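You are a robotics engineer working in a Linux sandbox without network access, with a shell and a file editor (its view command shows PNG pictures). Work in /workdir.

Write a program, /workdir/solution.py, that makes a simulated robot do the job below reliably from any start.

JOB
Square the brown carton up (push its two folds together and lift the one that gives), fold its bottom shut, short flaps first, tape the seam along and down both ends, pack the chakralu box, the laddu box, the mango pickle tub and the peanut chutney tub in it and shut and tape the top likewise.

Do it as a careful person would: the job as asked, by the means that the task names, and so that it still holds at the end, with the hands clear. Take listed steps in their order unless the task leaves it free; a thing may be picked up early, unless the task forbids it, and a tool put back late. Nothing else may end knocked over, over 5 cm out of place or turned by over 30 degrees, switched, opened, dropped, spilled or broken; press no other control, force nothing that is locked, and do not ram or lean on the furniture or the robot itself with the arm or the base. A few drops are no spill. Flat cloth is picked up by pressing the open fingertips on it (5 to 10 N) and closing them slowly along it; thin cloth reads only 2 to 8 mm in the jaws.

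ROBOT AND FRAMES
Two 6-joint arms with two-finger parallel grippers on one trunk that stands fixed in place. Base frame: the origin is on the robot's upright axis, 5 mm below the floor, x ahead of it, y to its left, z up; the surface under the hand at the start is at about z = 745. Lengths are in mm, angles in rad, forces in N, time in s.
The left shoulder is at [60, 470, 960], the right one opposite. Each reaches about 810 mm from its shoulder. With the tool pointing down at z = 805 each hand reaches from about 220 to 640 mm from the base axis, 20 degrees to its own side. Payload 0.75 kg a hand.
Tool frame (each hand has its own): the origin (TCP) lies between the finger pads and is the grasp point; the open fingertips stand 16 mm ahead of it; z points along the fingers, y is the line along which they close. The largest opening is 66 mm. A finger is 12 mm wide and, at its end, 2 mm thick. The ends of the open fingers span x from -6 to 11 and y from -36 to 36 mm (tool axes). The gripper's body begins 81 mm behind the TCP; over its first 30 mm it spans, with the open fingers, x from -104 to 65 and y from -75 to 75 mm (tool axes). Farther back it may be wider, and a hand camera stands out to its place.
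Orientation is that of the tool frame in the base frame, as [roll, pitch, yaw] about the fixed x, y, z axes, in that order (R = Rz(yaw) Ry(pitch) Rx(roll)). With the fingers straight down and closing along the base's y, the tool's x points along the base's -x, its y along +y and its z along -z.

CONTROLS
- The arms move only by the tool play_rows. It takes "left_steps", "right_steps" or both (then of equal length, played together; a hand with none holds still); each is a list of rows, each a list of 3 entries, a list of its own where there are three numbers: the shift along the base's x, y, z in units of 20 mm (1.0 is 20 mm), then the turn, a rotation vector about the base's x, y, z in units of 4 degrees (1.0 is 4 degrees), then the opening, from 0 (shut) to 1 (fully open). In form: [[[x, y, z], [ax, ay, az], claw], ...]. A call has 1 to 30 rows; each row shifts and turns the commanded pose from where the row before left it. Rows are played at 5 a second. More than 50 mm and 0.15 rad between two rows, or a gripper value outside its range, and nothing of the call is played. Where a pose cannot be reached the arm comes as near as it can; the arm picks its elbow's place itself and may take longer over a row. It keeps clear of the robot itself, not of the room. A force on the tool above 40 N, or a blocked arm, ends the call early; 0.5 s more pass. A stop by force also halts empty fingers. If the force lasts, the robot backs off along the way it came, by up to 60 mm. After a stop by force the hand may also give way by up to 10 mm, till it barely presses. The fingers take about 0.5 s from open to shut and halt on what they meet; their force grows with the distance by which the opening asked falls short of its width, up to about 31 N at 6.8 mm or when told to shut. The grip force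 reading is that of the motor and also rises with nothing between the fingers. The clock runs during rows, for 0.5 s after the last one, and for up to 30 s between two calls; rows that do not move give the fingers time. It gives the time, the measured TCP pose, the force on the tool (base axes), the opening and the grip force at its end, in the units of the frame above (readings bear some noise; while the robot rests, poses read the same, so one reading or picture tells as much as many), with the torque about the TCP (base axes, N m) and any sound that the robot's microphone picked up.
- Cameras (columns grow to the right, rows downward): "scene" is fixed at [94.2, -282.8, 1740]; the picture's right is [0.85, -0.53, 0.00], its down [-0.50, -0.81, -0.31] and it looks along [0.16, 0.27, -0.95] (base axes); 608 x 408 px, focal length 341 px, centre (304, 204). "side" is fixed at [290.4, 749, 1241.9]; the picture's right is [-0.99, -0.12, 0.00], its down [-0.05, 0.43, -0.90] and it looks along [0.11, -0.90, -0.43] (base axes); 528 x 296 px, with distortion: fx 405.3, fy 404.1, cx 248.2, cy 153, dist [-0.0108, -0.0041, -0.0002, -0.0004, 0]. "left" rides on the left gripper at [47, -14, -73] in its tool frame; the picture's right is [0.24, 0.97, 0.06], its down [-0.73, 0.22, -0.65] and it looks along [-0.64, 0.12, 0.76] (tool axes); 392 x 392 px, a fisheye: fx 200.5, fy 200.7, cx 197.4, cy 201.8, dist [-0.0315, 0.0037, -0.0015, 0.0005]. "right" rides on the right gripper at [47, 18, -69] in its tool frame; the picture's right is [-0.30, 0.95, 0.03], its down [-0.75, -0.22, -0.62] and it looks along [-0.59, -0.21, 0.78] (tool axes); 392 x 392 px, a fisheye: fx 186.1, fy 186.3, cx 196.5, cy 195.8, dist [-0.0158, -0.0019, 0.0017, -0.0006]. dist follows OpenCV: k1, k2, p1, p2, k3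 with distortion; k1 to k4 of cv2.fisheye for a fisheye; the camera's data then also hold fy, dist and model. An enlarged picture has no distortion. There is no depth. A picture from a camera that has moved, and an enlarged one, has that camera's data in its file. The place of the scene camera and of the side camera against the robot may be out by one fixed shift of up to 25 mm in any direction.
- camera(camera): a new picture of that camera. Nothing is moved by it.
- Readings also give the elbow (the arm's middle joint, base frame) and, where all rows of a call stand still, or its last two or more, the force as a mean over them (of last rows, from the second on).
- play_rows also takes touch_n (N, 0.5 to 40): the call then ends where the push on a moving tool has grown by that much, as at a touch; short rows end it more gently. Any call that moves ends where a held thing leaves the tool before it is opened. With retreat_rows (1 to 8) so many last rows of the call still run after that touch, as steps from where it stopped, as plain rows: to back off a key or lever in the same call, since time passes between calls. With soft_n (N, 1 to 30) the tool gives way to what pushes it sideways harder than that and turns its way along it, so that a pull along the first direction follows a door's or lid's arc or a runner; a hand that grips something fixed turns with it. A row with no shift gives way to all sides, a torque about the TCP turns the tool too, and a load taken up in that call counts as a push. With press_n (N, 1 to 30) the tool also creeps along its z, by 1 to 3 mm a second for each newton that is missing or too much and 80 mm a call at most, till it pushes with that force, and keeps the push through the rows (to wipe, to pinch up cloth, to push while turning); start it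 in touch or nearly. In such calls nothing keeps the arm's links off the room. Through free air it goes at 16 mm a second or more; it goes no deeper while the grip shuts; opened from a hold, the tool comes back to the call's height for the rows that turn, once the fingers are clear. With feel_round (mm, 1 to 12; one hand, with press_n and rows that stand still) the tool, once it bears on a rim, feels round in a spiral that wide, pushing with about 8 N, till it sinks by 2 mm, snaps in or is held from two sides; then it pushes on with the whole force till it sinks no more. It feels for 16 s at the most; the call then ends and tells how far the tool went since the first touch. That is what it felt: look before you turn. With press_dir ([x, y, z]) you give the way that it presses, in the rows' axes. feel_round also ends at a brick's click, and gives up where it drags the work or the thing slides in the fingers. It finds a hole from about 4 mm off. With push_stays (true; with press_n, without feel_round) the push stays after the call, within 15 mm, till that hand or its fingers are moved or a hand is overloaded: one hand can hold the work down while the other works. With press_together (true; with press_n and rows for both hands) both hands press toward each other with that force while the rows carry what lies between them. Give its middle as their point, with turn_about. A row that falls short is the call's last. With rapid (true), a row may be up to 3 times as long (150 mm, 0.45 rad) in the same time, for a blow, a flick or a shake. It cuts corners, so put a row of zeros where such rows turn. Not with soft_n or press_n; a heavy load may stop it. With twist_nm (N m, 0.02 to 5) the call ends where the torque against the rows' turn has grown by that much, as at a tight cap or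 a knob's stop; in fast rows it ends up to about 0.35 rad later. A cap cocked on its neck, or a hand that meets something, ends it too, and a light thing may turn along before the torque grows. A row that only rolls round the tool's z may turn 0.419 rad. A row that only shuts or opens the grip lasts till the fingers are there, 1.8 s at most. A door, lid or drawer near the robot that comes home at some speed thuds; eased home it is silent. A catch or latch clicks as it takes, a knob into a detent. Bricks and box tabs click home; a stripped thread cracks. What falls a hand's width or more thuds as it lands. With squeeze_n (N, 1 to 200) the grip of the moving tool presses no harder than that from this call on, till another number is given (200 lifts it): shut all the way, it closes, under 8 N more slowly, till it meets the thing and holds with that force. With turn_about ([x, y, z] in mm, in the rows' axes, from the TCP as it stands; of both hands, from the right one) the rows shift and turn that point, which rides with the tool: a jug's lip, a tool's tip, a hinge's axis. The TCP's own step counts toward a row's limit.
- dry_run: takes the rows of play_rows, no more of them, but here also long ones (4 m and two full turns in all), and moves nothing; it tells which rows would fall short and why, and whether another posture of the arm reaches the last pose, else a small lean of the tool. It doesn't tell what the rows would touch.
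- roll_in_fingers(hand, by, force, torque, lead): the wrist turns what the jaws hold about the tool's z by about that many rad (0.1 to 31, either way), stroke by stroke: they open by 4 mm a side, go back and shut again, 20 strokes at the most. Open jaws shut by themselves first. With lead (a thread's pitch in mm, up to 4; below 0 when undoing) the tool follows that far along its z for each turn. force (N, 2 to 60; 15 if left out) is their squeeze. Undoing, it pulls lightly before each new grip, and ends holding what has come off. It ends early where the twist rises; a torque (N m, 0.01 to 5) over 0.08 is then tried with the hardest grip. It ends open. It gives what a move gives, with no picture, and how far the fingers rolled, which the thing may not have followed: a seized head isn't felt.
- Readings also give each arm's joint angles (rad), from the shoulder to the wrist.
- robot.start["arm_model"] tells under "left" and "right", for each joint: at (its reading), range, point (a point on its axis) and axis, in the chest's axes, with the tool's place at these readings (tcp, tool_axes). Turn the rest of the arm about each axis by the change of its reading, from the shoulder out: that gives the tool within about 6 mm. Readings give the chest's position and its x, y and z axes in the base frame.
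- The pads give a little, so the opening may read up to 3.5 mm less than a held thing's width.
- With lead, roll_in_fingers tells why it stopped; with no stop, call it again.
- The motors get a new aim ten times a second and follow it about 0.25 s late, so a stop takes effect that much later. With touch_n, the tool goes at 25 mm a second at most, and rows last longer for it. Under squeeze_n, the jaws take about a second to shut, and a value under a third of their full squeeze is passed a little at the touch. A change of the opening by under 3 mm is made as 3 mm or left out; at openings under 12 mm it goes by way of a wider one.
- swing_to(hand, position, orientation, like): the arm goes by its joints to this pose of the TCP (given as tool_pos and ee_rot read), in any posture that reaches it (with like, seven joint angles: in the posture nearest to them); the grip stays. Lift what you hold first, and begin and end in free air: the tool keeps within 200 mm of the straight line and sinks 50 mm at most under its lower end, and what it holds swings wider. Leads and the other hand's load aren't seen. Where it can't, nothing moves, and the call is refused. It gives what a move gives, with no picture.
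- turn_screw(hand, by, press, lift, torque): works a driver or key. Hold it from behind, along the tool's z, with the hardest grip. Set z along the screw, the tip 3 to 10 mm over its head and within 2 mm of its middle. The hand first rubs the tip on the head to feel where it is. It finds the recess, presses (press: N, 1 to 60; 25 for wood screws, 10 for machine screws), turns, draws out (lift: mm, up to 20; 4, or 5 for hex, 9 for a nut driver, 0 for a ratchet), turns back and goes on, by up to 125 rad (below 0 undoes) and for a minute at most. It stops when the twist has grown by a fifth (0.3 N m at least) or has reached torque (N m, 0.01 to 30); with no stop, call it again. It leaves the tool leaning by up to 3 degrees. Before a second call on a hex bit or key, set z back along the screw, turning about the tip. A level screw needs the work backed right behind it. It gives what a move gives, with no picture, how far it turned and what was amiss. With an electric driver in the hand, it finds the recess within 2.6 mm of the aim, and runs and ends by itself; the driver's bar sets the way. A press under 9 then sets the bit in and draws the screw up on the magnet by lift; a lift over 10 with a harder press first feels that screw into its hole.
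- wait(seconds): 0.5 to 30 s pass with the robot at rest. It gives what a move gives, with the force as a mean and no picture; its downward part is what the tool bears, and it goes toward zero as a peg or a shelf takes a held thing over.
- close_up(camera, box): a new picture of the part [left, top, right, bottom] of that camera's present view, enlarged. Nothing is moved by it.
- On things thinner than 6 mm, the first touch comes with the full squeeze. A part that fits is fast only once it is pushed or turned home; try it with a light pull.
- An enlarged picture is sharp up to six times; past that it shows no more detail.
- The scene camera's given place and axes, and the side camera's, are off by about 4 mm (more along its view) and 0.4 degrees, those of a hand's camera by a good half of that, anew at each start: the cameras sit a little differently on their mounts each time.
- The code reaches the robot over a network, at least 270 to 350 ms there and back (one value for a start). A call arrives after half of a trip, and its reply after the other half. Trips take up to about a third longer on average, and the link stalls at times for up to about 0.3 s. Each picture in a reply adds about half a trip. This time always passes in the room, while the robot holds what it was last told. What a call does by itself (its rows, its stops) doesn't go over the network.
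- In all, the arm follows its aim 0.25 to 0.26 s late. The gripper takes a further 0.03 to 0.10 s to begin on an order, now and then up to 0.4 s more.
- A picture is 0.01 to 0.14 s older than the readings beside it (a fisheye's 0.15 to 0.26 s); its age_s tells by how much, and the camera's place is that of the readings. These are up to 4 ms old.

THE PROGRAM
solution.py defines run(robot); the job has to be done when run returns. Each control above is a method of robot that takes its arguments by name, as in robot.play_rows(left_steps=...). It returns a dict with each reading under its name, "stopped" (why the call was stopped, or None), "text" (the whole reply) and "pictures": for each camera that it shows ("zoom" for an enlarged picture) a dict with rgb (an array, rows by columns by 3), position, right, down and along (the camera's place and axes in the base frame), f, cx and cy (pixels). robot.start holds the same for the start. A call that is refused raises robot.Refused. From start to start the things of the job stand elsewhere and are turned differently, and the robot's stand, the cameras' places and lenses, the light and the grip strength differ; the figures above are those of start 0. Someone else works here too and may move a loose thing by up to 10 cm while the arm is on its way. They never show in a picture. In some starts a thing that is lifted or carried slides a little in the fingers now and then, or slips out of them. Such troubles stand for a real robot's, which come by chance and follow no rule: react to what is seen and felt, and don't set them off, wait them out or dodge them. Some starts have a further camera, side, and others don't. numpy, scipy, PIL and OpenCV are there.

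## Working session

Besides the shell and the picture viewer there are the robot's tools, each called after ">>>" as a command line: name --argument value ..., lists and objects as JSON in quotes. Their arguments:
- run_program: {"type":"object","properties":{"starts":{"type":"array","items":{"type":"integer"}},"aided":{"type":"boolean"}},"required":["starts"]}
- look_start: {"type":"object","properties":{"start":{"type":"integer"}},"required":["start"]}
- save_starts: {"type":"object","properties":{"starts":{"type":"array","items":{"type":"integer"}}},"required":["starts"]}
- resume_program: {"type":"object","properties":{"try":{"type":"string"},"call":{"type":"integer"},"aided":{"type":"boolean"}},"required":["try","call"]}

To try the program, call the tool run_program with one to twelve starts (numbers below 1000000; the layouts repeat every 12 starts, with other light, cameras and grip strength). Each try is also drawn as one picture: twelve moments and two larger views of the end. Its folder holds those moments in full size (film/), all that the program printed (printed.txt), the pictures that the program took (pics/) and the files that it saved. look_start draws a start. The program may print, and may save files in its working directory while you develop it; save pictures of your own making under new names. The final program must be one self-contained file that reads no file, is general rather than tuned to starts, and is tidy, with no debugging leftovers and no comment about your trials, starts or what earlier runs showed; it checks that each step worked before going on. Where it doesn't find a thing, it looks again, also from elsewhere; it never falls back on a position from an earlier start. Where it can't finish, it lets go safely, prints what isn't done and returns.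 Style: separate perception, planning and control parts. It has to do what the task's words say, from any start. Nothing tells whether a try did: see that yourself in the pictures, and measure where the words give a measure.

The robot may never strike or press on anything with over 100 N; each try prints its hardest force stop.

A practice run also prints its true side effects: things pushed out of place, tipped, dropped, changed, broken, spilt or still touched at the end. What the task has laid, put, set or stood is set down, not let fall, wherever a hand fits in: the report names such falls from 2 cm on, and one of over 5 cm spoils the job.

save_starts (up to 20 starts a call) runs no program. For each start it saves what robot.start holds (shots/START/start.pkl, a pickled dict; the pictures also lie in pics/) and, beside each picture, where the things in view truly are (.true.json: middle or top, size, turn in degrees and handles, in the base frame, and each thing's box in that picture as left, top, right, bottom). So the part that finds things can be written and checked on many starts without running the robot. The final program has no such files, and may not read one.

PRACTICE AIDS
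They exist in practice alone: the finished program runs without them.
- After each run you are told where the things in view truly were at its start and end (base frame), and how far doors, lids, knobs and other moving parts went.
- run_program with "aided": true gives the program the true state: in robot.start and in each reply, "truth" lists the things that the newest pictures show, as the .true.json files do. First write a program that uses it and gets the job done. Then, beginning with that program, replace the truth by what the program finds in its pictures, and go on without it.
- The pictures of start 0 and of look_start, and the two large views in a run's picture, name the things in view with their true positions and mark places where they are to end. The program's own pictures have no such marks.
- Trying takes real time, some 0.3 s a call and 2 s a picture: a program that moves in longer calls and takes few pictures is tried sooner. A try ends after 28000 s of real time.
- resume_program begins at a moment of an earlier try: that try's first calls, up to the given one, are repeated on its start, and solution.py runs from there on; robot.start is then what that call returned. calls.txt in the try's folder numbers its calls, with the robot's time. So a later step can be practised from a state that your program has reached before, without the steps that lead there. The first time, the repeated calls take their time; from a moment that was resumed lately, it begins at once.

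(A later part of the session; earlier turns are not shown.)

```bash
cd /workdir && cat s/e_room.py s/g_control.py
```

```text
# ====================================================================== planning

class Way:
    """A stroke as one hand is to make it: named phases of poses that are told in a frame, and the joints' path through them."""

    def __init__(self, hand, frame, phases):
        self.hand, self.frame, self.phases = hand, frame, phases
        self.path, self.swept, self.gap, self.ease, self.blockers = None, None, 12.0, 0.0, set()

    def poses(self, *phases):
        return [self.frame.outer(pose) for phase in phases or self.phases for pose in self.phases.get(phase, ())]

    def hemmed(self, gaps):
        """Takes note of the least gap to each thing. A loose thing that is in the way can be set aside."""
        self.blockers |= {name for name in LOOSE if gaps.get(name, 99) < 3}
        self.gap = min([self.gap] + [gap for name, gap in gaps.items() if name not in self.blockers])

    @property
    def possible(self):
        return self.gap > 0

    @property
    def merit(self):
        return min(self.gap, 60 * self.ease) + 0.3 * (self.gap + 30 * self.ease) - 7 * len(self.blockers) - 50 * (not self.possible)


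class Room:
    """What the arms have to keep clear of, and ways round it."""
    MARGIN = 14.0
    STAND = Boxes(block((0, 0, 740), (188, 700, 95)) + block((60, 470, 900), (60, 60, 100)) + block((60, -470, 900), (60, 60, 100)))
    SWEEP = vec(600, 600, 450, 200, 220, 120)

    def __init__(self, hands):
        self.hands, self.things = hands, {}
        self.table = TABLE + 65  # keeps the arms above the things till these and the table have been found
        self.random = np.random.default_rng(0)

    def solids(self, *without):
        solids = {'stand': self.STAND, 'table': Boxes(block((500, 0, self.table - 300), (900, 1400, 300)))}
        solids.update((name, thing.solid()) for name, thing in self.things.items())
        return {name: solid for name, solid in solids.items() if name not in without}

    @staticmethod
    def gaps(balls, solids):
        """Each solid's distance from a set of balls, or from each of many sets."""
        return {name: (solid.distance(balls[..., :3]) - balls[..., 3]).min(-1) for name, solid in solids.items()}

    def gauge(self, hand):
        """A function that tells for postures of the arm how far it is from each thing and from the other arm."""
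        solids, other = self.solids(), self.hands[hand is self.hands[0]].balls()[0]

        def gaps(postures):
            balls = hand.balls(postures)
            squares = (balls[..., :3] ** 2).sum(-1, keepdims=True) + (other[:, :3] ** 2).sum(-1) - 2 * balls[..., :3] @ other[:, :3].T
            columns = [(np.sqrt(np.abs(squares)) - other[:, 3] - balls[..., 3:]).min((1, 2)) - 8, *self.gaps(balls, solids).values()]
            if isinstance(hand.held, Gun):  # it would pivot in the fingers if the tool did not stay level
                columns.append(40 - 100 * np.abs(hand.arm.links(postures)[5][:, 2, 2]))
            return np.column_stack(columns)

        return gaps

    @staticmethod
    def paths(hand, poses):
        """Each run of the joints that takes the tool straight from pose to pose, with the jaws' openings along it."""
        stops = poses[:1] + [stop for a, b in zip(poses, poses[1:]) for stop in a.towards(b, a.strides(b, 20, 6))]
        for first in hand.arm.postures(stops[0]):
            path = [first]
            for stop in stops:
                q = hand.solve(stop, path[-1])
                if q is None or np.abs(q - path[-1]).max() > 0.45 or abs(q[4]) < 0.12:
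                    break
                path.append(q)
            else:
                yield np.array(path[1:]), np.array([stop.grip for stop in stops])

    def choose(self, hand, frame, stroke, *choices, touching=('carton',), takes=None, sweeps=np.zeros((0, 4))):
        """The best way to make a stroke. Each of the choices lists values for one of its arguments, the preferred ones first.
        The stroke may touch some things, take one of them along, or move one through the balls that it sweeps."""
        best, best_score = None, -np.inf
        solids, others = self.solids(), self.solids('table', *touching)
        for picks in sorted(itertools.product(*map(enumerate, choices)), key=lambda picks: sum(k for k, _ in picks)):
            cost = 0.4 * sum(k for k, _ in picks)
            if best_score > 15 - cost:
                break
            phases = stroke(*(value for _, value in picks))
            for path, grips in self.paths(hand, Way(hand, frame, phases).poses()):
                way, balls = Way(hand, frame, phases), hand.arm.balls(path, hand.width if hand.held else grips[0] * OPENING)
                held = way.poses('reach')[0].inner(takes) if takes else hand.held
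                cargo = hand.arm.carried(path[grips == 0], held.balls()) if held else [sweeps]
                way.path, way.swept = path, np.vstack([*balls, *cargo])
                way.ease = min(0.35, hand.arm.margin(path), np.abs(path[:, 4]).min(), path[:, 2].min() - 0.6)
                way.hemmed(self.gaps(way.swept, others))
                way.hemmed(self.gaps(balls[0], solids))
                way.hemmed({} if 'table' in touching else self.gaps(np.vstack(balls), {'table': solids['table']}))
                score = way.merit - cost - 0.3 * np.abs(path[0] - hand.aim).sum()
                if score > best_score:
                    best, best_score = way, score
        if best is None or not best.possible:
            raise Failed(f'the {hand.name} hand has no room or reach for {stroke.__name__.replace("_", " ")}')
        return best

    def route(self, hand, goal):
        """The corners of a free way through the joints' space, from the present aim to the goal."""
        gaps, ends = self.gauge(hand), np.array([hand.aim, goal])
        tight = gaps(ends)[:, None] - 1.0

        def free(a, b):
            postures = np.linspace(a, b, 2 + int(np.linalg.norm((b - a) * self.SWEEP) / 15))
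            away = np.linalg.norm((postures - ends[:, None]) * self.SWEEP, axis=2, keepdims=True)
            needed = np.minimum((tight + 0.1 * away).min(0), self.MARGIN)
            return all((gaps(postures[k::4]) >= needed[k::4]).all() for k in range(min(4, len(postures))))

        def grow(tree, target):
            branch = min(tree, key=lambda branch: np.linalg.norm((branch[-1] - target) * self.SWEEP))
            share = next((share for share in (1.0, 0.4, 0.15) if free(branch[-1], branch[-1] + (target - branch[-1]) * share)), 0)
            if share:
                tree.append(branch + [branch[-1] + (target - branch[-1]) * share])
            return share == 1.0

        def shortened(path):
            corners = path[:1]
            while len(path) > 1:
                path = path[next((k for k in range(len(path) - 1, 1, -1) if free(path[0], path[k])), 1):]
                corners.append(path[0])
            return corners

        if free(*ends):
            return [goal]
        low = np.maximum(ends.min(0) - vec(0.5, 0.8, 0.6, 0.5, 0.6, 0.4), np.r_[-2.0, -0.9, 0.5, Arm.LOW[3:] + 0.12])
        high = np.minimum(ends.max(0) + vec(0.3, 0.1, 0.6, 0.5, 0.6, 0.4), np.r_[2.0, 1.1, 2.6, Arm.HIGH[3:] - 0.12])
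        trees, batches = [[[end]] for end in ends], self.random.uniform(low, high, (150, 40, 6))
        for target in (posture for batch in batches for posture in batch[gaps(batch).min(1) > self.MARGIN]):
            if all([grow(tree, target) for tree in trees]):
                path = shortened(trees[0][-1] + trees[1][-1][-2::-1])
                for _ in range(2):
                    path = shortened([a + (b - a) * k / 4 for a, b in zip(path, path[1:]) for k in range(4)] + path[-1:])[::-1]
                return path[1:]
        raise Failed(f'there is no free way for the {hand.name} arm')

    def escape(self, hand):
        """Postures along the best straight way out, for a hand that has stopped near or on something."""
        gaps, tool, ways = self.gauge(hand), hand.goal, []
        for direction in (-tool.axes[:, 2], UP, UP - tool.axes[:, 2], X, -X, Y, -Y):
            stops = (hand.solve(tool.moved(unit(direction) * distance), hand.aim) for distance in range(10, 200, 10))
            path = [hand.aim, *itertools.takewhile(lambda q: q is not None, stops)]
            short = np.maximum(self.MARGIN - gaps(np.array(path)).min(1), 0)
            ways.append((short[:short.argmin()].sum() + 20 * short.min(), path[:short.argmin() + 1]))
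        return min(ways, key=lambda way: way[0])[1]

    def viewpoints(self, hand, target, count, azimuths=range(0, 360, 45), slopes=(50, 75), distances=(240, 310)):
        """Postures, as unlike as may be, from which the hand's camera looks at the target."""
        found = []
        for azimuth, slope, distance, roll in itertools.product(azimuths, slopes, distances, range(0, 360, 40)):
            sight = rot(UP, azimuth) @ vec(cos(slope), 0, -sin(slope))
            camera = Frame(target - sight * distance, tool_axes(sight, UP) @ rot(UP, roll))
            found += [q for q in hand.arm.postures(camera.outer(hand.calibration.mount.inner(BASE)))
                      if hand.arm.margin(q) > 0.25 and abs(q[4]) > 0.35 and abs(q[3]) < 1.9 and q[2] > 0.8]
        found = np.reshape(found, (-1, 6))
        found = found[self.gauge(hand)(found).min(1) > 25]
        picked = sorted(found, key=lambda q: np.abs(q - hand.aim).sum())[:1]
        while 0 < len(picked) < min(count, len(found)):
            picked.append(found[np.linalg.norm((found[:, None] - picked) * vec(2, 2, 2, 1, 1, 0.6), axis=2).min(1).argmax()])
        tour = picked[:1]
        while len(picked) > 1:
            tour.append(picked.pop(1 + np.abs(np.array(picked[1:]) - tour[-1]).sum(1).argmin()))
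        return tour
# ======================================================================= control

class Hand:
    """One arm with its gripper: what is read of it, what it aims at, and the pose that the robot was last told."""
    FRICTION = np.radians([0.17, 0.48, 0.42, 0.16, 0.29, 0.18])
    FRICTION_PER_NM = np.radians([0.0, 0.093, 0.0, 0.1, 0.0, 0.0])
    SAG_PER_NM = np.radians([0.0, 0.175, 0.125, 0.52, 0.25, 0.9])
    GIVE_PER_NM = np.radians([0.45, 0.55, 0.42, 1.7, 0.9, 3.0])

    def __init__(self, name, side, start):
        self.name, self.side, self.nominal = name, side, Arm(side)
        self.read(start)
        camera = View(start['pictures'][name])
        self.calibration = Calibration(side, self.reading.inner(Frame(camera.origin, camera.axes)))
        self.aim, self.grip, self.held, self.weight = self.joints, min(1.0, self.width / OPENING), None, 0.0
        self.told, self.slack, self.bias = self.reading, np.zeros(6), np.zeros(6)

    def read(self, reply):
        self.reading = Frame(reply[self.name + '_tool_pos'], Rotation.from_euler('xyz', reply[self.name + '_ee_rot']).as_matrix())
        self.width, coarse = reply[self.name + '_gripper_width'], np.delete(reply[self.name + '_joint angles'], 2)
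        fine = self.nominal.posture(self.reading, coarse)
        self.joints = fine if fine is not None and np.abs(fine - coarse).max() < 0.01 else coarse

    @property
    def arm(self):
        return self.calibration.arm

    @property
    def tool(self):
        return self.arm.tool(self.joints)

    @property
    def goal(self):
        return self.arm.tool(self.aim)

    @property
    def has_lost_hold(self):
        return abs(self.width - self.held.thickness) > 7

    def balls(self, postures=None):
        postures = self.joints if postures is None else postures
        return self.arm.balls(postures, self.width, self.held.balls()) if self.held else self.arm.balls(postures, self.grip * OPENING)

    def solve(self, pose, near):
        q = self.arm.posture(pose, near)
        return None if q is None or self.arm.margin(q) < 0.03 else q

    def braced(self, pose, near):
        """The pose to aim at, so that the soft arm stands at the given one while its push acts."""
        q = pose.push and self.solve(pose, near)
        if q is None:
            return pose
        tool = self.arm.tool(q - self.GIVE_PER_NM * self.arm.torques(q, pose.point(pose.push[0]), pose.axes @ pose.push[1]))
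        return Pose(tool.origin, tool.axes, pose.grip)

    def command(self, q):
        """Aims at a posture. What the robot is to be told makes up for the joints' sag and friction."""
        self.slack = np.clip(self.slack + (q - self.aim) / math.radians(0.12), -1, 1)
        self.aim, own = q, self.arm.own_torques(q)
        load = self.arm.torques(q, self.goal.point(self.held.point(self.held.MASS)), -UP * self.weight) if self.held else 0.0
        friction = self.FRICTION + self.FRICTION_PER_NM * np.abs(own + load)
        self.told = self.nominal.tool(q + friction * self.slack - self.SAG_PER_NM * own - self.GIVE_PER_NM * load - self.bias)


class Rig:
    """Moves the two arms."""
    PARKED = np.radians([-30, -50, 140, 0, 80, 0])
    ROWS, BENT = 30, 0.05

    def __init__(self, robot):
        self.robot, self.heard = robot, ''
        self.hands = [Hand('left', 1, robot.start), Hand('right', -1, robot.start)]
        self.room = Room(self.hands)

    def call(self, control, moving, **arguments):
        """Makes one call and takes its readings. Fails if the moving hands were stopped."""
        try:
            reply = getattr(self.robot, control)(**arguments)
        except self.robot.Refused as refusal:
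            reply = dict(self.robot.wait(seconds=0.5), stopped=str(refusal))
        self.heard += reply.get('heard') or ''
        for hand in self.hands:
            hand.read(reply)
        if reply['stopped'] or 'out of reach' in reply['text'] or any(np.abs(hand.joints - hand.aim).max() > 0.6 for hand in moving):
            for hand in moving:
                hand.told, hand.aim = hand.reading, hand.joints
            raise Failed(reply['stopped'] or 'an arm did not get where it was sent')

    def wait(self, seconds=0.5):
        self.call('wait', [], seconds=seconds)

    def play(self, paths, **options):
        """Plays a list of (posture, grip) for each hand, five a second."""
        count, rows = max(map(len, paths.values())), {hand: [] for hand in paths}
        size = math.ceil(count / math.ceil(count / (self.ROWS - 4)))
        for k in range(count):
            before = {hand: hand.told for hand in paths}
            for hand, path in paths.items():
                q, hand.grip = path[min(k, len(path) - 1)]
                hand.command(q)
            parts = max(before[hand].strides(hand.told, 48, 8.3) for hand in paths)
            for hand in paths:
                shift, turn = hand.told.origin - before[hand].origin, np.degrees(rotvec(hand.told.axes @ before[hand].axes.T))
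                rows[hand] += [[(shift / 20 / parts).tolist(), (turn / 4 / parts).tolist(), float(hand.grip)]] * parts
            if len(rows[hand]) >= size or k == count - 1:
                self.call('play_rows', paths, **{hand.name + '_steps': rows[hand] for hand in paths}, **options)
                rows = {hand: [] for hand in paths}

    def trace(self, poses, speed, turn=30):
        """Takes each hand straight through its list of poses, all in step, at up to so many mm and degrees a second."""
        paths, last = {hand: [(hand.aim, hand.grip)] for hand in poses}, {hand: hand.goal for hand in poses}
        for k in range(max(map(len, poses.values()))):
            ends = {hand: hand.braced(own[min(k, len(own) - 1)], paths[hand][-1][0]) for hand, own in poses.items()}
            strides = max(last[hand].strides(end, speed / 5, turn / 5) for hand, end in ends.items())
            for hand, path in paths.items():
                for pose in last[hand].towards(ends[hand], strides):
                    path.append((hand.solve(pose, path[-1][0]), pose.grip))
                    if path[-1][0] is None:
                        raise Failed(f'a pose is out of reach of the {hand.name} hand')
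            last = ends
        self.play({hand: path[1:] for hand, path in paths.items()})

    def perform(self, ways, phase, speed, turn=30):
        self.trace({way.hand: way.poses(phase) for way in ways if phase in way.phases}, speed, turn)

    def arrive(self, ways, phase, speed, within):
        """Performs a phase in free air, and again with a corrected aim till the tools end within so many mm of their poses."""
        starts = {way: Pose(way.hand.goal.origin, way.hand.goal.axes, way.hand.grip) for way in ways}
        self.perform(ways, phase, speed)
        for _ in range(2):
            ways = [way for way in ways if math.dist(way.hand.tool.origin, way.hand.goal.origin) > within]
            for way in ways:
                way.hand.bias = way.hand.bias + np.clip(way.hand.joints - way.hand.aim, -0.03, 0.03)
            if ways:
                self.trace({way.hand: [starts[way]] * 2 + way.poses(phase) for way in ways}, speed)

    def jaws(self, hand, grip, **options):
        self.play({hand: [(hand.aim, grip)] * 3}, **options)

    def swing(self, hand, q):
        """Goes by the joints, as is needed to pass a straight wrist. It also sets the robot's own commanded pose anew."""
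        hand.command(q)
        position, orientation = hand.told.origin.tolist(), Rotation.from_matrix(hand.told.axes).as_euler('xyz').tolist()
        self.call('swing_to', [hand], hand=hand.name, position=position, orientation=orientation, like=np.insert(q, 2, 0).tolist())

    def travel(self, hand, goal, grip=None):
        """Takes one arm to a posture by a free way. Its jaws are set while it is parked."""
        if grip not in (None, hand.grip):
            self.park(hand)
            hand.grip = grip
        hand.bias, corners, path = np.zeros(6), [hand.aim] + self.room.route(hand, goal), []
        for a, b in zip(corners, corners[1:]):
            strides = math.ceil(np.degrees(np.abs(b - a) * vec(1.8, 1.8, 1.4, 1, 1, 1)).max() / (4 if hand.held else 6))
            shares = np.cumsum([0.3, 0.65] + [1] * strides + [0.65, 0.3] if hand.held else [1] * strides + [0.5])
            path += [a + (b - a) * share for share in shares / shares[-1]]
        rows = []
        for q in path:
            if q[4] * (rows[-1][0] if rows else hand.aim)[4] < 0:
                before, after = (np.r_[q[:4], math.copysign(self.BENT, side * q[4]), q[5]] for side in (-1, 1))
                self.play({hand: rows + [(before, hand.grip)]})
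                self.swing(hand, after)
                rows = []
            rows.append((np.r_[q[:4], math.copysign(max(abs(q[4]), self.BENT), q[4]), q[5]], hand.grip))
        self.play({hand: rows})

    def park(self, *hands):
        """Takes the arms out of the scene camera's view."""
        for hand in hands or sorted(self.hands, key=lambda hand: -hand.tool.origin[2]):
            if np.abs(hand.aim - self.PARKED).max() > 1e-6:
                self.travel(hand, self.PARKED)

    def back_off(self, hand):
        self.play({hand: [(q, hand.grip) for q in self.room.escape(hand)]})
        self.swing(hand, hand.aim)
```

```bash
cd /workdir && cat s/f_strokes.py s/b_models.py
```

```text
# A stroke is a function that gives named phases of poses. The hand travels freely to the first pose, and straight from there on.

def fingertips(place, pointing, closing, grip=0.0):
    """The pose that has the middle of the fingertips at this place."""
    axes = tool_axes(pointing, closing)
    return Pose(place - axes @ Pose.TIP, axes, grip)


def squaring(end, skew, v, drift, rise, sign):
    """Told from the middle of the wall that lies on the table. At end 1 the fingertips push into the fold that gives and lift it,
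    at end -1 they hold against the other fold. The carton is bent well past square, as it springs back."""
    def tip(u, z, force=(0, 0, 0), lean=30):
        pose = fingertips((u, v, z), (-end * sin(lean), 0, -cos(lean)), (sign, 0, 0))
        return pose.but(push=(Pose.TIP, force @ pose.axes))

    def fold(t, down=0):
        late, force = np.interp(t, [30, 80], [0, 1]), end * X * np.interp(t, [8, 20, 50, 80], [14, 9, 3.5, 0])
        if end < 0:
            return tip(drift * late - 111.5, 1.5, force, 30 + 7 * late)
        return tip(drift * late + 111.5 + WIDTH * cos(t), WIDTH * sin(t) + 2 - down, force)

    u, z = (-LENGTH / 2, 2.5) if end < 0 else (LENGTH / 2 + WIDTH * cos(skew), WIDTH * sin(skew) + 3 + rise)
    out = -128 if end < 0 else 274
    phases = {'ready': [tip(out, 70)], 'feel': [tip(out, 12), tip(out, 0, 4.5 * UP)], 'hover': [tip(out, z + 14), tip(u + 14 * end, z)],
              'level': [tip(u + 5 * end, z)], 'squeeze': [tip(u, z), tip(u + end, z, 4 * end * X)] + [fold(skew + 2)] * 4,
              'lift': [fold(max(t, skew)) for t in range(10, 36, 5)], 'raise': [fold(max(t, skew)) for t in range(40, 86, 5)]}
    if end < 0:
        return {**phases, 'give way': [tip(drift - 135, 30, lean=37), tip(drift - 160, 100, lean=37)]}
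    return {**phases, 'hold': [fold(85, 18)], 'bend': [fold(t, np.interp(t, [95, 115], [18, 6])) for t in range(90, 141, 5)],
            'leave': [fold(t, -6) for t in range(135, 99, -5)] + [fold(100, -30)]}


def moving_carton(carton, goal, roll, lift):
    """The stages of the carton's way to the goal, on which it is lifted so far and rolled so far about its length."""
    table, lying, stages = carton.solid().lowest(), rot(UP, -carton.yaw) @ carton.axes, [carton]
    for t in np.linspace(0, 1, 3 + abs(roll) // 10):
        axes = rot(UP, carton.yaw + wrap(goal.yaw - carton.yaw) * t * t) @ rot(X, roll * t) @ lying
        stages.append(carton.but(origin=carton.origin + (goal.origin - carton.origin) * min(1.0, 2 * t), axes=axes).rested(table + lift))
    return stages + [stages[-1].rested(table)]


def clasping(stages, end, pair, lean, away):
    """Open fingertips press on a short wall and go with the carton through the stages. They grip only when nearly head-on."""
    spot = np.clip(stages[0].axes[2] + stages[-1].axes[2], -1, 1)[1:] * (34, 27 - 18 * abs(sin(pair)))

    def pose(carton, gap):
        length, closing = carton.axes[:, 0], carton.axes @ vec(0, cos(pair), sin(pair))
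        across = np.cross(closing, length)
        axes = tool_axes(across * np.clip((away * np.cross(UP, length) - lean * UP) @ across, -lean, lean) - end * length, closing)
        corner = vec(np.clip(-30 * end * axes[:, 0] @ length, -6, 6), 0, 16)
        return Pose(carton.point((end * (END + gap), *spot)) - axes @ corner, axes, 1.0)

    return {'ready': [pose(stages[0], 22)], 'press': [pose(stages[0], -10)], 'carry': [pose(stage, -10) for stage in stages[1:]],
            'leave': [pose(stages[-1], 20)]}


def beside_flap(which, angle, radius, off):
    """The distance from the carton's middle, and the height, of a point so far up a flap and so far off its outer side."""
    reach, height = (END, SHORT_HINGE) if which in (LEFT, RIGHT) else (SIDE, LONG_HINGE)
    return reach - CARD / 2 - radius * sin(angle) + off * cos(angle), height + radius * cos(angle) + off * sin(angle)


def folding_a_short_flap(end, sign, sway):
    def pose(angle, off):
        u, z = beside_flap(RIGHT, angle, np.interp(angle, [0, 135], [38, 33]), 3.8 + off)
        lean = np.interp(angle, [0, 135], [42, 20])
        return fingertips((end * u, 0, z), (-end * sin(lean), sway, -cos(lean)), (sign, 0, 0))

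    return {'ready': [pose(0, 16)], 'fold': [pose(angle, -4 * (angle > 100)) for angle in np.linspace(0, 135, 13)],
            'leave': [pose(angle, 0) for angle in (120, 105, 90, 60)] + [pose(60, 25)]}


def wedging_the_short_flaps():
    """The open fingers go down between the short flaps' edges; that holds these down, and the carton by them."""
    def pose(z, grip):
        return fingertips((0, -29, z), (0, 0.1, -1), X, grip)

    return {'ready': [pose(110, 0.9)], 'lower': [pose(60, 0.9)], 'wedge': [pose(21, 0.9)], 'leave': [pose(150, 0.4)]}


def folding_the_far_flap(sign, sway):
    def pose(angle, off=0):
        v, z = beside_flap(FAR, angle, 62, 4.8 + off)
        return fingertips((-80, v, z), (0.8, np.interp(angle, [0, 60], [-0.25, 0]) + sway, -0.6), (0, sign, 0))

    return {'ready': [pose(0, 15)], 'fold': [pose(angle) for angle in range(0, 91, 10)] + [pose(90, -15)],
            'leave': [pose(angle) for angle in (90, 75, 60, 45)] + [pose(45, 20)]}


def folding_the_near_flap(sign):
    def pose(angle, off=0):
        v, z = beside_flap(NEAR, angle, np.interp(angle, [10, 45], [35, 62]), 6.8 + off)
        return fingertips((-50, -v, z), (0, 0.6, -0.8), (sign, 0, 0), 1.0)

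    return {'ready': [pose(0, 15)], 'touch': [pose(0)], 'fold': [pose(angle) for angle in range(10, 91, 10)] + [pose(90, -15)],
            'leave': [pose(angle) for angle in (90, 75, 60, 45)] + [pose(45, 25)]}


def bracing_the_far_wall(sign, sway):
    def pose(gap):
        return fingertips((-50, SIDE + 1 + gap, 43), (0.72, sway, -0.55), (0, sign, 0))

    return {'ready': [pose(20)], 'touch': [pose(0)], 'leave': [pose(20)]}


def holding_the_flaps_down(sign):
    """First a finger presses on each long flap. Once these are taped at the other end, the hand presses beside the seam."""
    def both(z, grip):
        return fingertips((-75, 0, z), (0.85, -0.3, -0.43), (0.33 * sign, 0.94 * sign, 0), grip)

    def beside(z):
        return fingertips((-45, 52, z), (0.3, -0.68, -0.67), (0.91 * sign, 0.4 * sign, 0))

    return {'ready': [both(120, 0.8)], 'hold': [both(80, 0.8), both(60, 0.6), both(10, 0.5)],
            'give way': [both(90, 0.5), beside(85), beside(12)], 'leave': [beside(100)]}


GUN_GRASP = Pose((-56, -17, -8), tool_axes((-0.14, 0, -1), -Y), 0.7)
GUN_TOWS = [Pose((x, -17, 0), tool_axes((lean, 0, -1), -Y), 0.7) for x, lean in ((-75, 0), (-110, 0.2), (-135, 0.5))]


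def taping(gun):
    """The roller of the gun, which is told in the tool's frame, goes up the right wall, along the seam and down the left wall."""
    def pose(u, z, pitch, force_u=0.0, force_z=0.0):
        axes = rot(Y, pitch) @ rot(X, 90) @ gun.axes.T
        roller, force = gun.point(Gun.ROLLER), vec(force_u, 0, force_z) @ axes
        flex = rot(UP, -3.5e-3 * np.cross(roller, force)[2])
        return Pose(vec(u, 0, z) - axes @ roller, axes @ flex, 0.0).but(push=(roller, force))

    wall, top = END + Gun.ROLLER_RADIUS, LONG_HINGE + CARD / 2 + Gun.ROLLER_RADIUS
    return {
        'ready': [pose(wall + 30, 5, 143)],
        'right end': [pose(wall, 5, 143), pose(wall, 5, 143, 5)]
        + [pose(wall, z, pitch, 5, -1.7) for z, pitch in ((9, 145), (22, 154), (34, 162), (45, 165))],
        'first half': [pose(wall, 49, 165), pose(wall + 3, 60, 140), pose(114, top + 8, 105), pose(104, top + 3, 84)]
        + [pose(u, top, 82, 0.7, 5) for u in (102, 85, 65, 45)],
        'second half': [pose(u, top, 80, 0.7, 5) for u in (20, -10, -40, -70, -95)] + [pose(-115, top, 80, 0.7, 4)],
        'left end': [pose(-wall - 10, 56, 78, 0, 1), pose(-wall - 8, 48, 55), pose(-wall - 2, 40, 30)]
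        + [pose(-wall, z, 28, -7, 2) for z in (42, 34, 24, 14)],
        'cut': [pose(-wall - 5, 12, 30), pose(-wall - 20, 30, 45), pose(-wall - 20, 140, 70)]}


def lifting_the_gun(sign, turn, ahead, across):
    """Told in the gun's frame. The gun is rolled upright on the table before it is lifted, so that it does not pivot in the fingers."""
    lift = []
    for roll in range(0, 91, 10):
        axes = rot(UP, turn * roll / 90) @ rot(Y, 20 * sin(roll)) @ rot(X, sign * roll)
        gun = Gun(GUN_GRASP.origin + vec(ahead, across, 0) * roll / 90 - axes @ GUN_GRASP.origin, axes)
        lift.append(gun.rested(3 * max(0, roll - 70) - 29).outer(GUN_GRASP).but(grip=0.0))
    return {'ready': [GUN_GRASP.moved(UP * 80)], 'over': [GUN_GRASP.moved(UP * 50)], 'reach': [GUN_GRASP], 'lift': lift}


def grasp_of(good, turn, lean=26):
    """Told in the good's frame. The tool leans, so that in the carton its camera passes over a long flap."""
    return BASE.moved(0, turn).outer(Pose((0, -4 if good.is_tub else 4, good.size[2] / 2 + 3), rot(X, lean) @ tool_axes(-UP, -X), 1.0))


def grasps_of(thing, leans=(26,)):
    if isinstance(thing, Gun):
        return GUN_TOWS
    return [grasp_of(thing, turn, lean) for lean in leans for turn in (range(0, 360, 30) if thing.is_tub else (90, -90))]


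def picking_up(grasp):
    return {'ready': [grasp.moved(UP * 65)], 'over': [grasp.moved(UP * 24)], 'reach': [grasp], 'lift': [grasp.moved(UP * z).but(grip=0.0) for z in (0, 50)]}


def shifting(goal, lift, grasp):
    """Told in the frame of the thing that is shifted to the goal."""
    there = goal.outer(grasp)
    shut = [pose.but(grip=0.0) for pose in (grasp, grasp.moved(UP * lift), there.moved(UP * lift), there)]
    return {'ready': [grasp.moved(UP * 70)], 'over': [grasp.moved(UP * 36)], 'reach': [grasp], 'lift': shut[:2], 'carry': shut[2:],
            'leave': [there.moved(UP * 60)]}


def slot_for(good, column, row):
    return vec(66 * column, row * min(36, WIDTH / 2 - good.size[0] / 2 - 4), good.size[2] / 2 - SHORT_HINGE)


def free_slots(good, packed):
    """The places in the carton, as (column, row), where none of the packed goods lies. Boxes belong at the ends, tubs between them."""
    slots = [(column, row) for row in (1, -1) for column in (1, -1, 0)
             if all(other.solid().distance(slot_for(good, column, row)) > 0.3 * good.size[0] for other in packed)]
    return [slot for slot in slots if good.is_tub == (slot[0] == 0)] or slots


def putting_in(good, side, column, row):
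    """To get to an end column, the fingers reach in under the short flap."""
    poses = []
    for share, u, v, z in ((0, 51, 20, 190), (0, 46, 20, 150), (0.3, 32, 3, 95), (0.8, 12, 0, 45), (1, 1, 0, 15), (1, 0, 0, 0)):
        axes = rot(Y, -18 * share * column if column else side * (10 * share - 14)) @ rot(UP, -90 * row)
        rest = CARD * (abs(column) - 0.5) - SHORT_HINGE + np.abs(axes[2]) @ good.size / 2
        middle = *(slot_for(good, column, row)[:2] - (column * u, row * v)), rest + z
        poses.append(Frame(middle, axes).outer(grasp_of(good, 90)).but(grip=0.0))
    return {'ready': poses[:1], 'lower': poses}
# ======================================================================== models

LENGTH, WIDTH, CARD, FLAP, SLOT = 220.0, 150.0, 3.6, 76.0, 3.0
LONG_HINGE, SHORT_HINGE = 50.5, 46.5
END, SIDE = LENGTH / 2 + CARD, WIDTH / 2 + CARD
NEAR, RIGHT, FAR, LEFT = range(4)
OPENING, TABLE = 66.0, 745.0


class Pose(Frame):
    """A place of a tool with the opening of its jaws, from 0 to 1. Its push is a point of the tool and a force that acts there."""
    TIP = vec(2.5, 0, 16)

    def __init__(self, origin, axes, grip):
        super().__init__(origin, axes)
        self.grip, self.push = grip, None


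class Thing(Frame):
    """Something on the table. Its shape is the part that has its colour; its grain is the size of that part's details.
    A search has to try turns of it in steps, over its period."""
    colour, grain, step, period, spread = None, 5.0, 5, 360, (6, 6, 4)

    def shape(self):
        raise NotImplementedError

    def solid(self):
        return self.shape()

    def rested(self, table):
        return self.moved(UP * (table - self.solid().lowest()))

    def rim(self):
        """Points along its edges."""
        solid = self.solid()
        return solid.at(solid.marks(20))

    def turnings(self, span):
        count = round(min(span, self.period / 2) / self.step)
        return [self.moved(0, k * self.step) for k in range(-count, count + 1)]

    def varied(self, values):
        """The thing as a fit may change it, by as many values as its spread has."""
        return self.moved((*values[:2], 0), values[2])


class Carton(Thing):
    """Four walls with a flap at each end of each. Its x runs along the long walls, its z towards flaps[0].
    The skew is the angle between the walls; a flap's angle is 0 in line with its wall and 90 when shut."""
    colour, grain, step, period, spread = 'brown', 6.0, 4, 180, (8, 8, 3, 1.5)

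    def __init__(self, origin, axes, skew):
        super().__init__(origin, axes)
        self.skew, self.flaps = skew, np.zeros((2, 4))

    def shape(self):
        a, b = LENGTH * X, WIDTH * vec(cos(self.skew), sin(self.skew), 0)
        walls, flaps = [], ([], [])
        for k, (middle, edge) in enumerate(((-b, a), (a, b), (b, -a), (-a, -b))):
            size, hinge = (WIDTH, SHORT_HINGE) if k % 2 else (LENGTH, LONG_HINGE)
            along = edge / size
            out = vec(along[1], -along[0], 0)
            middle = (middle + out * CARD) / 2
            walls.append((middle, np.array([along, UP, out]).T, (size / 2, hinge, CARD / 2)))
            for end, up in enumerate((UP, -UP)):
                s, c = sin(self.flaps[end, k]), cos(self.flaps[end, k])
                axes = np.array([along, up * c - out * s, up * s + out * c]).T
                flaps[end].append((middle + hinge * up + axes[:, 1] * FLAP / 2, axes, (size / 2 - SLOT, FLAP / 2, CARD / 2)))
        return Boxes(flaps[0] + walls + flaps[1]).placed(self)

    @property
    def roll(self):
        """The turn about its length: 0 with flaps[0] on top, 90 with them towards the robot."""
        return round(math.degrees(math.atan2(self.axes[2, 1], self.axes[2, 2])))

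    def varied(self, values):
        return super().varied(values).but(skew=self.skew + values[3]).rested(self.solid().lowest())

    def encloses(self, thing):
        return isinstance(thing, Good) and not self.roll and (np.abs(self.local(thing.origin)[:2]) < (END, SIDE)).all()

    def flipped(self):
        """The same carton, told from its other end."""
        return self.but(axes=self.axes @ rot(X, 180), skew=180 - self.skew, flaps=self.flaps[::-1][:, [FAR, RIGHT, NEAR, LEFT]])

    def folded(self, which, angles):
        flaps = self.flaps.copy()
        flaps[0, which] = angles
        return self.but(flaps=flaps)


class Good(Thing):
    """A box, whose x runs along its length, or a tub, which is known by its coloured lid."""
    MASS, WEIGHT, SQUEEZE = vec(0, 0, 0), 1.2, 10
    step, spread = 9, (5, 5, 5, 0.02)

    def __init__(self, colour, size):
        super().__init__(np.zeros(3), np.eye(3))
        self.colour, self.size, self.is_tub = colour, vec(*size), size[0] == size[1]
        self.grain, self.period = (3.0, 0) if self.is_tub else (4.0, 180)

    @property
    def thickness(self):
        return self.size[1]

    def shape(self):
        if self.is_tub:
            return Boxes(cylinder(UP * (self.size[2] / 2 - 5), self.size[0] / 2, 5)).placed(self)
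        return self.solid()

    def solid(self):
        half = self.size / 2
        return Boxes(cylinder(np.zeros(3), half[0], half[2], 4) if self.is_tub else block(np.zeros(3), half)).placed(self)

    def balls(self):
        return np.array([(*self.point(X * end * (self.size[0] - self.size[1]) / 2), 34) for end in (-1, 1)])

    def varied(self, values):
        x, y, turn, growth = values
        return self.moved((x, y, growth * self.size[2] / 2), 0 if self.is_tub else turn).but(size=self.size * (1 + growth))


GOODS = {'chakralu box': Good('red', (86, 55.5, 38.5)), 'laddu box': Good('blue', (81, 53, 36.5)),
         'mango pickle tub': Good('green', (54.5, 54.5, 39)), 'peanut chutney tub': Good('yellow', (54.5, 54.5, 39))}
LOOSE = ['tape gun', *GOODS]


class Gun(Thing):
    """The tape gun. Its x points to its nose, its z up as it lies."""
    colour, thickness = 'warm', 21.0
    ROLLER, ROLL, MASS = vec(141.5, -50.5, 2), vec(36, 10, 1), vec(20, 0, -3)
    ROLLER_RADIUS, WEIGHT, SQUEEZE = 12.0, 2.5, 200
    HANDLE, TAPE = block((-88, -17, 0), (64, 9.8, 14)), block((109, -14, 1), (55, 0.5, 24), -62.4)

    def shape(self):
        tape = self.TAPE if abs(self.axes[2, 2]) < 0.5 else []  # seen edge-on while the gun lies
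        return Boxes(self.HANDLE + tape + cylinder(self.ROLL, 53.6, 25, 12)).placed(self)

    def solid(self):
        return Boxes(self.HANDLE + cylinder(self.ROLL, 54, 29, 4) + block((118, -36, 0), (42, 18, 29), -32)).placed(self)

    def balls(self):
        handle = [(x, -17, 0, 19) for x in (-140, -115, -90, -65, -40)]
        roll = [(*(self.ROLL + rot(UP, a) @ X * 28), 33) for a in range(0, 360, 60)]
        nose = [(x, y, z, r) for x, y, r in ((141.5, -50.5, 13), (122, -38, 16), (100, -26, 20)) for z in (-16, 0, 16)]
        balls = np.array(handle + roll + nose)
        return np.column_stack([self.point(balls[:, :3]), balls[:, 3]])

    def rested(self, table):
        rims = (self.ROLLER, self.ROLLER_RADIUS, 29), (self.ROLL, 54, 26)
        feet = [(x + r * cos(a), y + r * sin(a), -z) for (x, y, _), r, z in rims for a in range(0, 360, 20)]
        return self.moved(UP * (table - self.point(feet)[:, 2].min()))


class Leaflet(Thing):
    """The leaflet that leans behind the work. Its origin is the middle of its lower edge."""
    colour, grain, step, period = 'white', 7.0, 3, 54

    def shape(self):
        axes = rot(X, 57)
        return Boxes([(axes @ vec(0, 148.5, 1), axes, (210, 148.5, 1))]).placed(self)


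class Arm:
    """The kinematics of one arm, whose joints and base may stand a little off what is read."""
    UPPER, CRANK, FORE, HAND, STRENGTH = 305.9, 0.1965, 300.0, 200.0, 10.7
    LOW = vec(-3.054, -1.815, 0.035, -3.054, -1.832, -3.054)
    HIGH = vec(3.054, 1.221, 3.106, 3.054, 2.199, 3.054)

    def __init__(self, side, offsets=(0,) * 6, shift=(0, 0, 0), tilt=(0, 0)):
        self.side, self.offsets = side, np.radians(offsets)
        self.shoulder, self.base = vec(60, 470 * side, 959.8) + shift, from_rotvec(np.radians([*tilt, 0]))
        self.signs = vec(-side, 1, 1, -side, 1, -side)

    @staticmethod
    def turns(axis, angles):
        """Rotations about y (axis 1) or z (axis 2), as many as there are angles."""
        i, j = (axis + 1) % 3, (axis + 2) % 3
        turns = np.zeros(np.shape(angles) + (3, 3))
        turns[..., axis, axis] = 1
        turns[..., i, i] = turns[..., j, j] = np.cos(angles)
        turns[..., j, i] = np.sin(angles)
        turns[..., i, j] = -turns[..., j, i]
        return turns

    def links(self, q):
        """For one posture or many: the elbow's, wrist's and tool's places, and the axes after joints 1, 4 and 6."""
        a = ((q + self.offsets) * self.signs).T
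        waist = self.base @ self.turns(2, a[0])
        elbow = self.shoulder + (waist @ self.turns(1, a[1] + self.CRANK))[..., 2] * self.UPPER
        fore = waist @ self.turns(1, a[1] + a[2]) @ self.turns(2, a[3])
        wrist = elbow + fore[..., 2] * self.FORE
        tool = fore @ self.turns(1, a[4]) @ self.turns(2, a[5])
        return elbow, wrist, wrist + tool[..., 2] * self.HAND, waist, fore, tool

    def tool(self, q):
        return Frame(*self.links(q)[2::3])

    def torques(self, q, point, force):
        """The torque (N m) about each joint of a force that acts at a point."""
        elbow, wrist, _, waist, fore, tool = self.links(q)
        pivots = np.array([self.shoulder, self.shoulder, elbow, wrist, wrist, wrist])
        axes = np.array([waist[:, 2], waist[:, 1], waist[:, 1], fore[:, 2], fore[:, 1], tool[:, 2]])
        return (np.cross(point - pivots, force / 1000) * axes).sum(1) * self.signs

    def masses(self, elbow, wrist, tool):
        """The weights and centres of upper arm, forearm and hand."""
        return [(7.85, (self.shoulder + 2 * elbow) / 3), (6.87, (elbow + wrist) / 2), (8.83, wrist + tool @ vec(-12, 0, 90))]

    def own_torques(self, q):
        """The torque (N m) of the arm's own weight about each joint."""
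        elbow, wrist, _, _, _, tool = self.links(q)
        masses = zip(self.masses(elbow, wrist, tool), (2, 3, 6))
        return sum(self.torques(q, centre, -UP * weight) * (np.arange(6) < joints) for (weight, centre), joints in masses)

    def reserve(self, q, held):
        """For each of many postures, the torque (N m) that the shoulder has to spare when it lifts the arm and what it holds."""
        elbow, wrist, place, waist, _, tool = self.links(np.atleast_2d(q))
        masses = self.masses(elbow, wrist, tool) + ([(held.WEIGHT, place + tool @ held.point(held.MASS))] if held else [])
        return self.STRENGTH - sum(weight / 1000 * ((centre - self.shoulder) * waist[..., 0]).sum(1) for weight, centre in masses)

    def postures(self, tool):
        """The joint angles that put the tool there, with the wrist bent either way."""
        w = (tool.origin - tool.axes[:, 2] * self.HAND - self.shoulder) @ self.base
        c = (w @ w - self.UPPER ** 2 - self.FORE ** 2) / (2 * self.UPPER * self.FORE)
        if abs(c) > 1:
            return []
        bend = math.acos(c)
        lean = math.atan2(math.hypot(w[0], w[1]), w[2]) - math.atan2(self.FORE * math.sin(bend), self.UPPER + self.FORE * c)
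        first = math.atan2(w[1], w[0]), lean - self.CRANK, bend + self.CRANK
        m = (self.base @ self.turns(2, first[0]) @ self.turns(1, lean + bend)).T @ tool.axes
        tilt = math.acos(min(1.0, max(-1.0, m[2, 2])))
        wrists = [(math.atan2(s * m[1, 2], s * m[0, 2]), s * tilt, math.atan2(s * m[2, 1], -s * m[2, 0])) for s in (1, -1)]
        return [vec(*first, *wrist) * self.signs - self.offsets for wrist in wrists]

    def posture(self, tool, near):
        """Of the postures, the one that is next to the given one; None if the tool cannot get there."""
        return min((near + wrap(q - near, 2 * math.pi) for q in self.postures(tool)), key=lambda q: np.abs(q - near).sum(), default=None)

    def margin(self, q):
        return min((q - self.LOW).min(), (self.HIGH - q).min())

    def balls(self, q, width, cargo=()):
        """The arm and what it carries as balls: postures x balls x (place, radius)."""
        fingers = ((12, 0, 5, 1.5, 3.5), (3, -3, 8, 3.5, 5), (-10, -6, 10, 6.5, 7), (-26, -9, 12, 10, 10.5), (-46, -14, 16, 14, 14.5), (-66, -14, 16, 14, 14.5))
        hand = [(x, side * (width / 2 + y), z, r) for z, *xs, y, r in fingers for x in xs for side in (-1, 1)]
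        hand += [(x, y, -87, 16) for x in (-14, 14) for y in (-61, -37, -12, 12, 37, 61)]
        hand += [(x, y, z, 17) for x, z in ((-97, -112), (-76, -121)) for y in (-8, 8)]
        hand += [(50, -16 * self.side, -77, 16), (-48, 0, -125, 18), (0, 0, -120, 33), (0, 0, -155, 35), (0, 0, -195, 35)]
        elbow, wrist = self.links(np.atleast_2d(q))[:2]
        arm = [wrist + (elbow - wrist) * t for t in np.linspace(0.12, 1, 7)] + [elbow + (self.shoulder - elbow) * t for t in (0.2, 0.4)]
        return np.concatenate([self.carried(q, np.array(hand + list(cargo))), np.insert(np.stack(arm, 1), 3, 40.0, axis=2)], 1)

    def carried(self, q, balls):
        """Where balls that are told in the tool's frame are in each of the postures."""
        place, axes = self.links(np.atleast_2d(q))[2::3]
        return np.insert(place[:, None] + balls[:, :3] @ axes.transpose(0, 2, 1), 3, balls[:, 3], axis=2)
```

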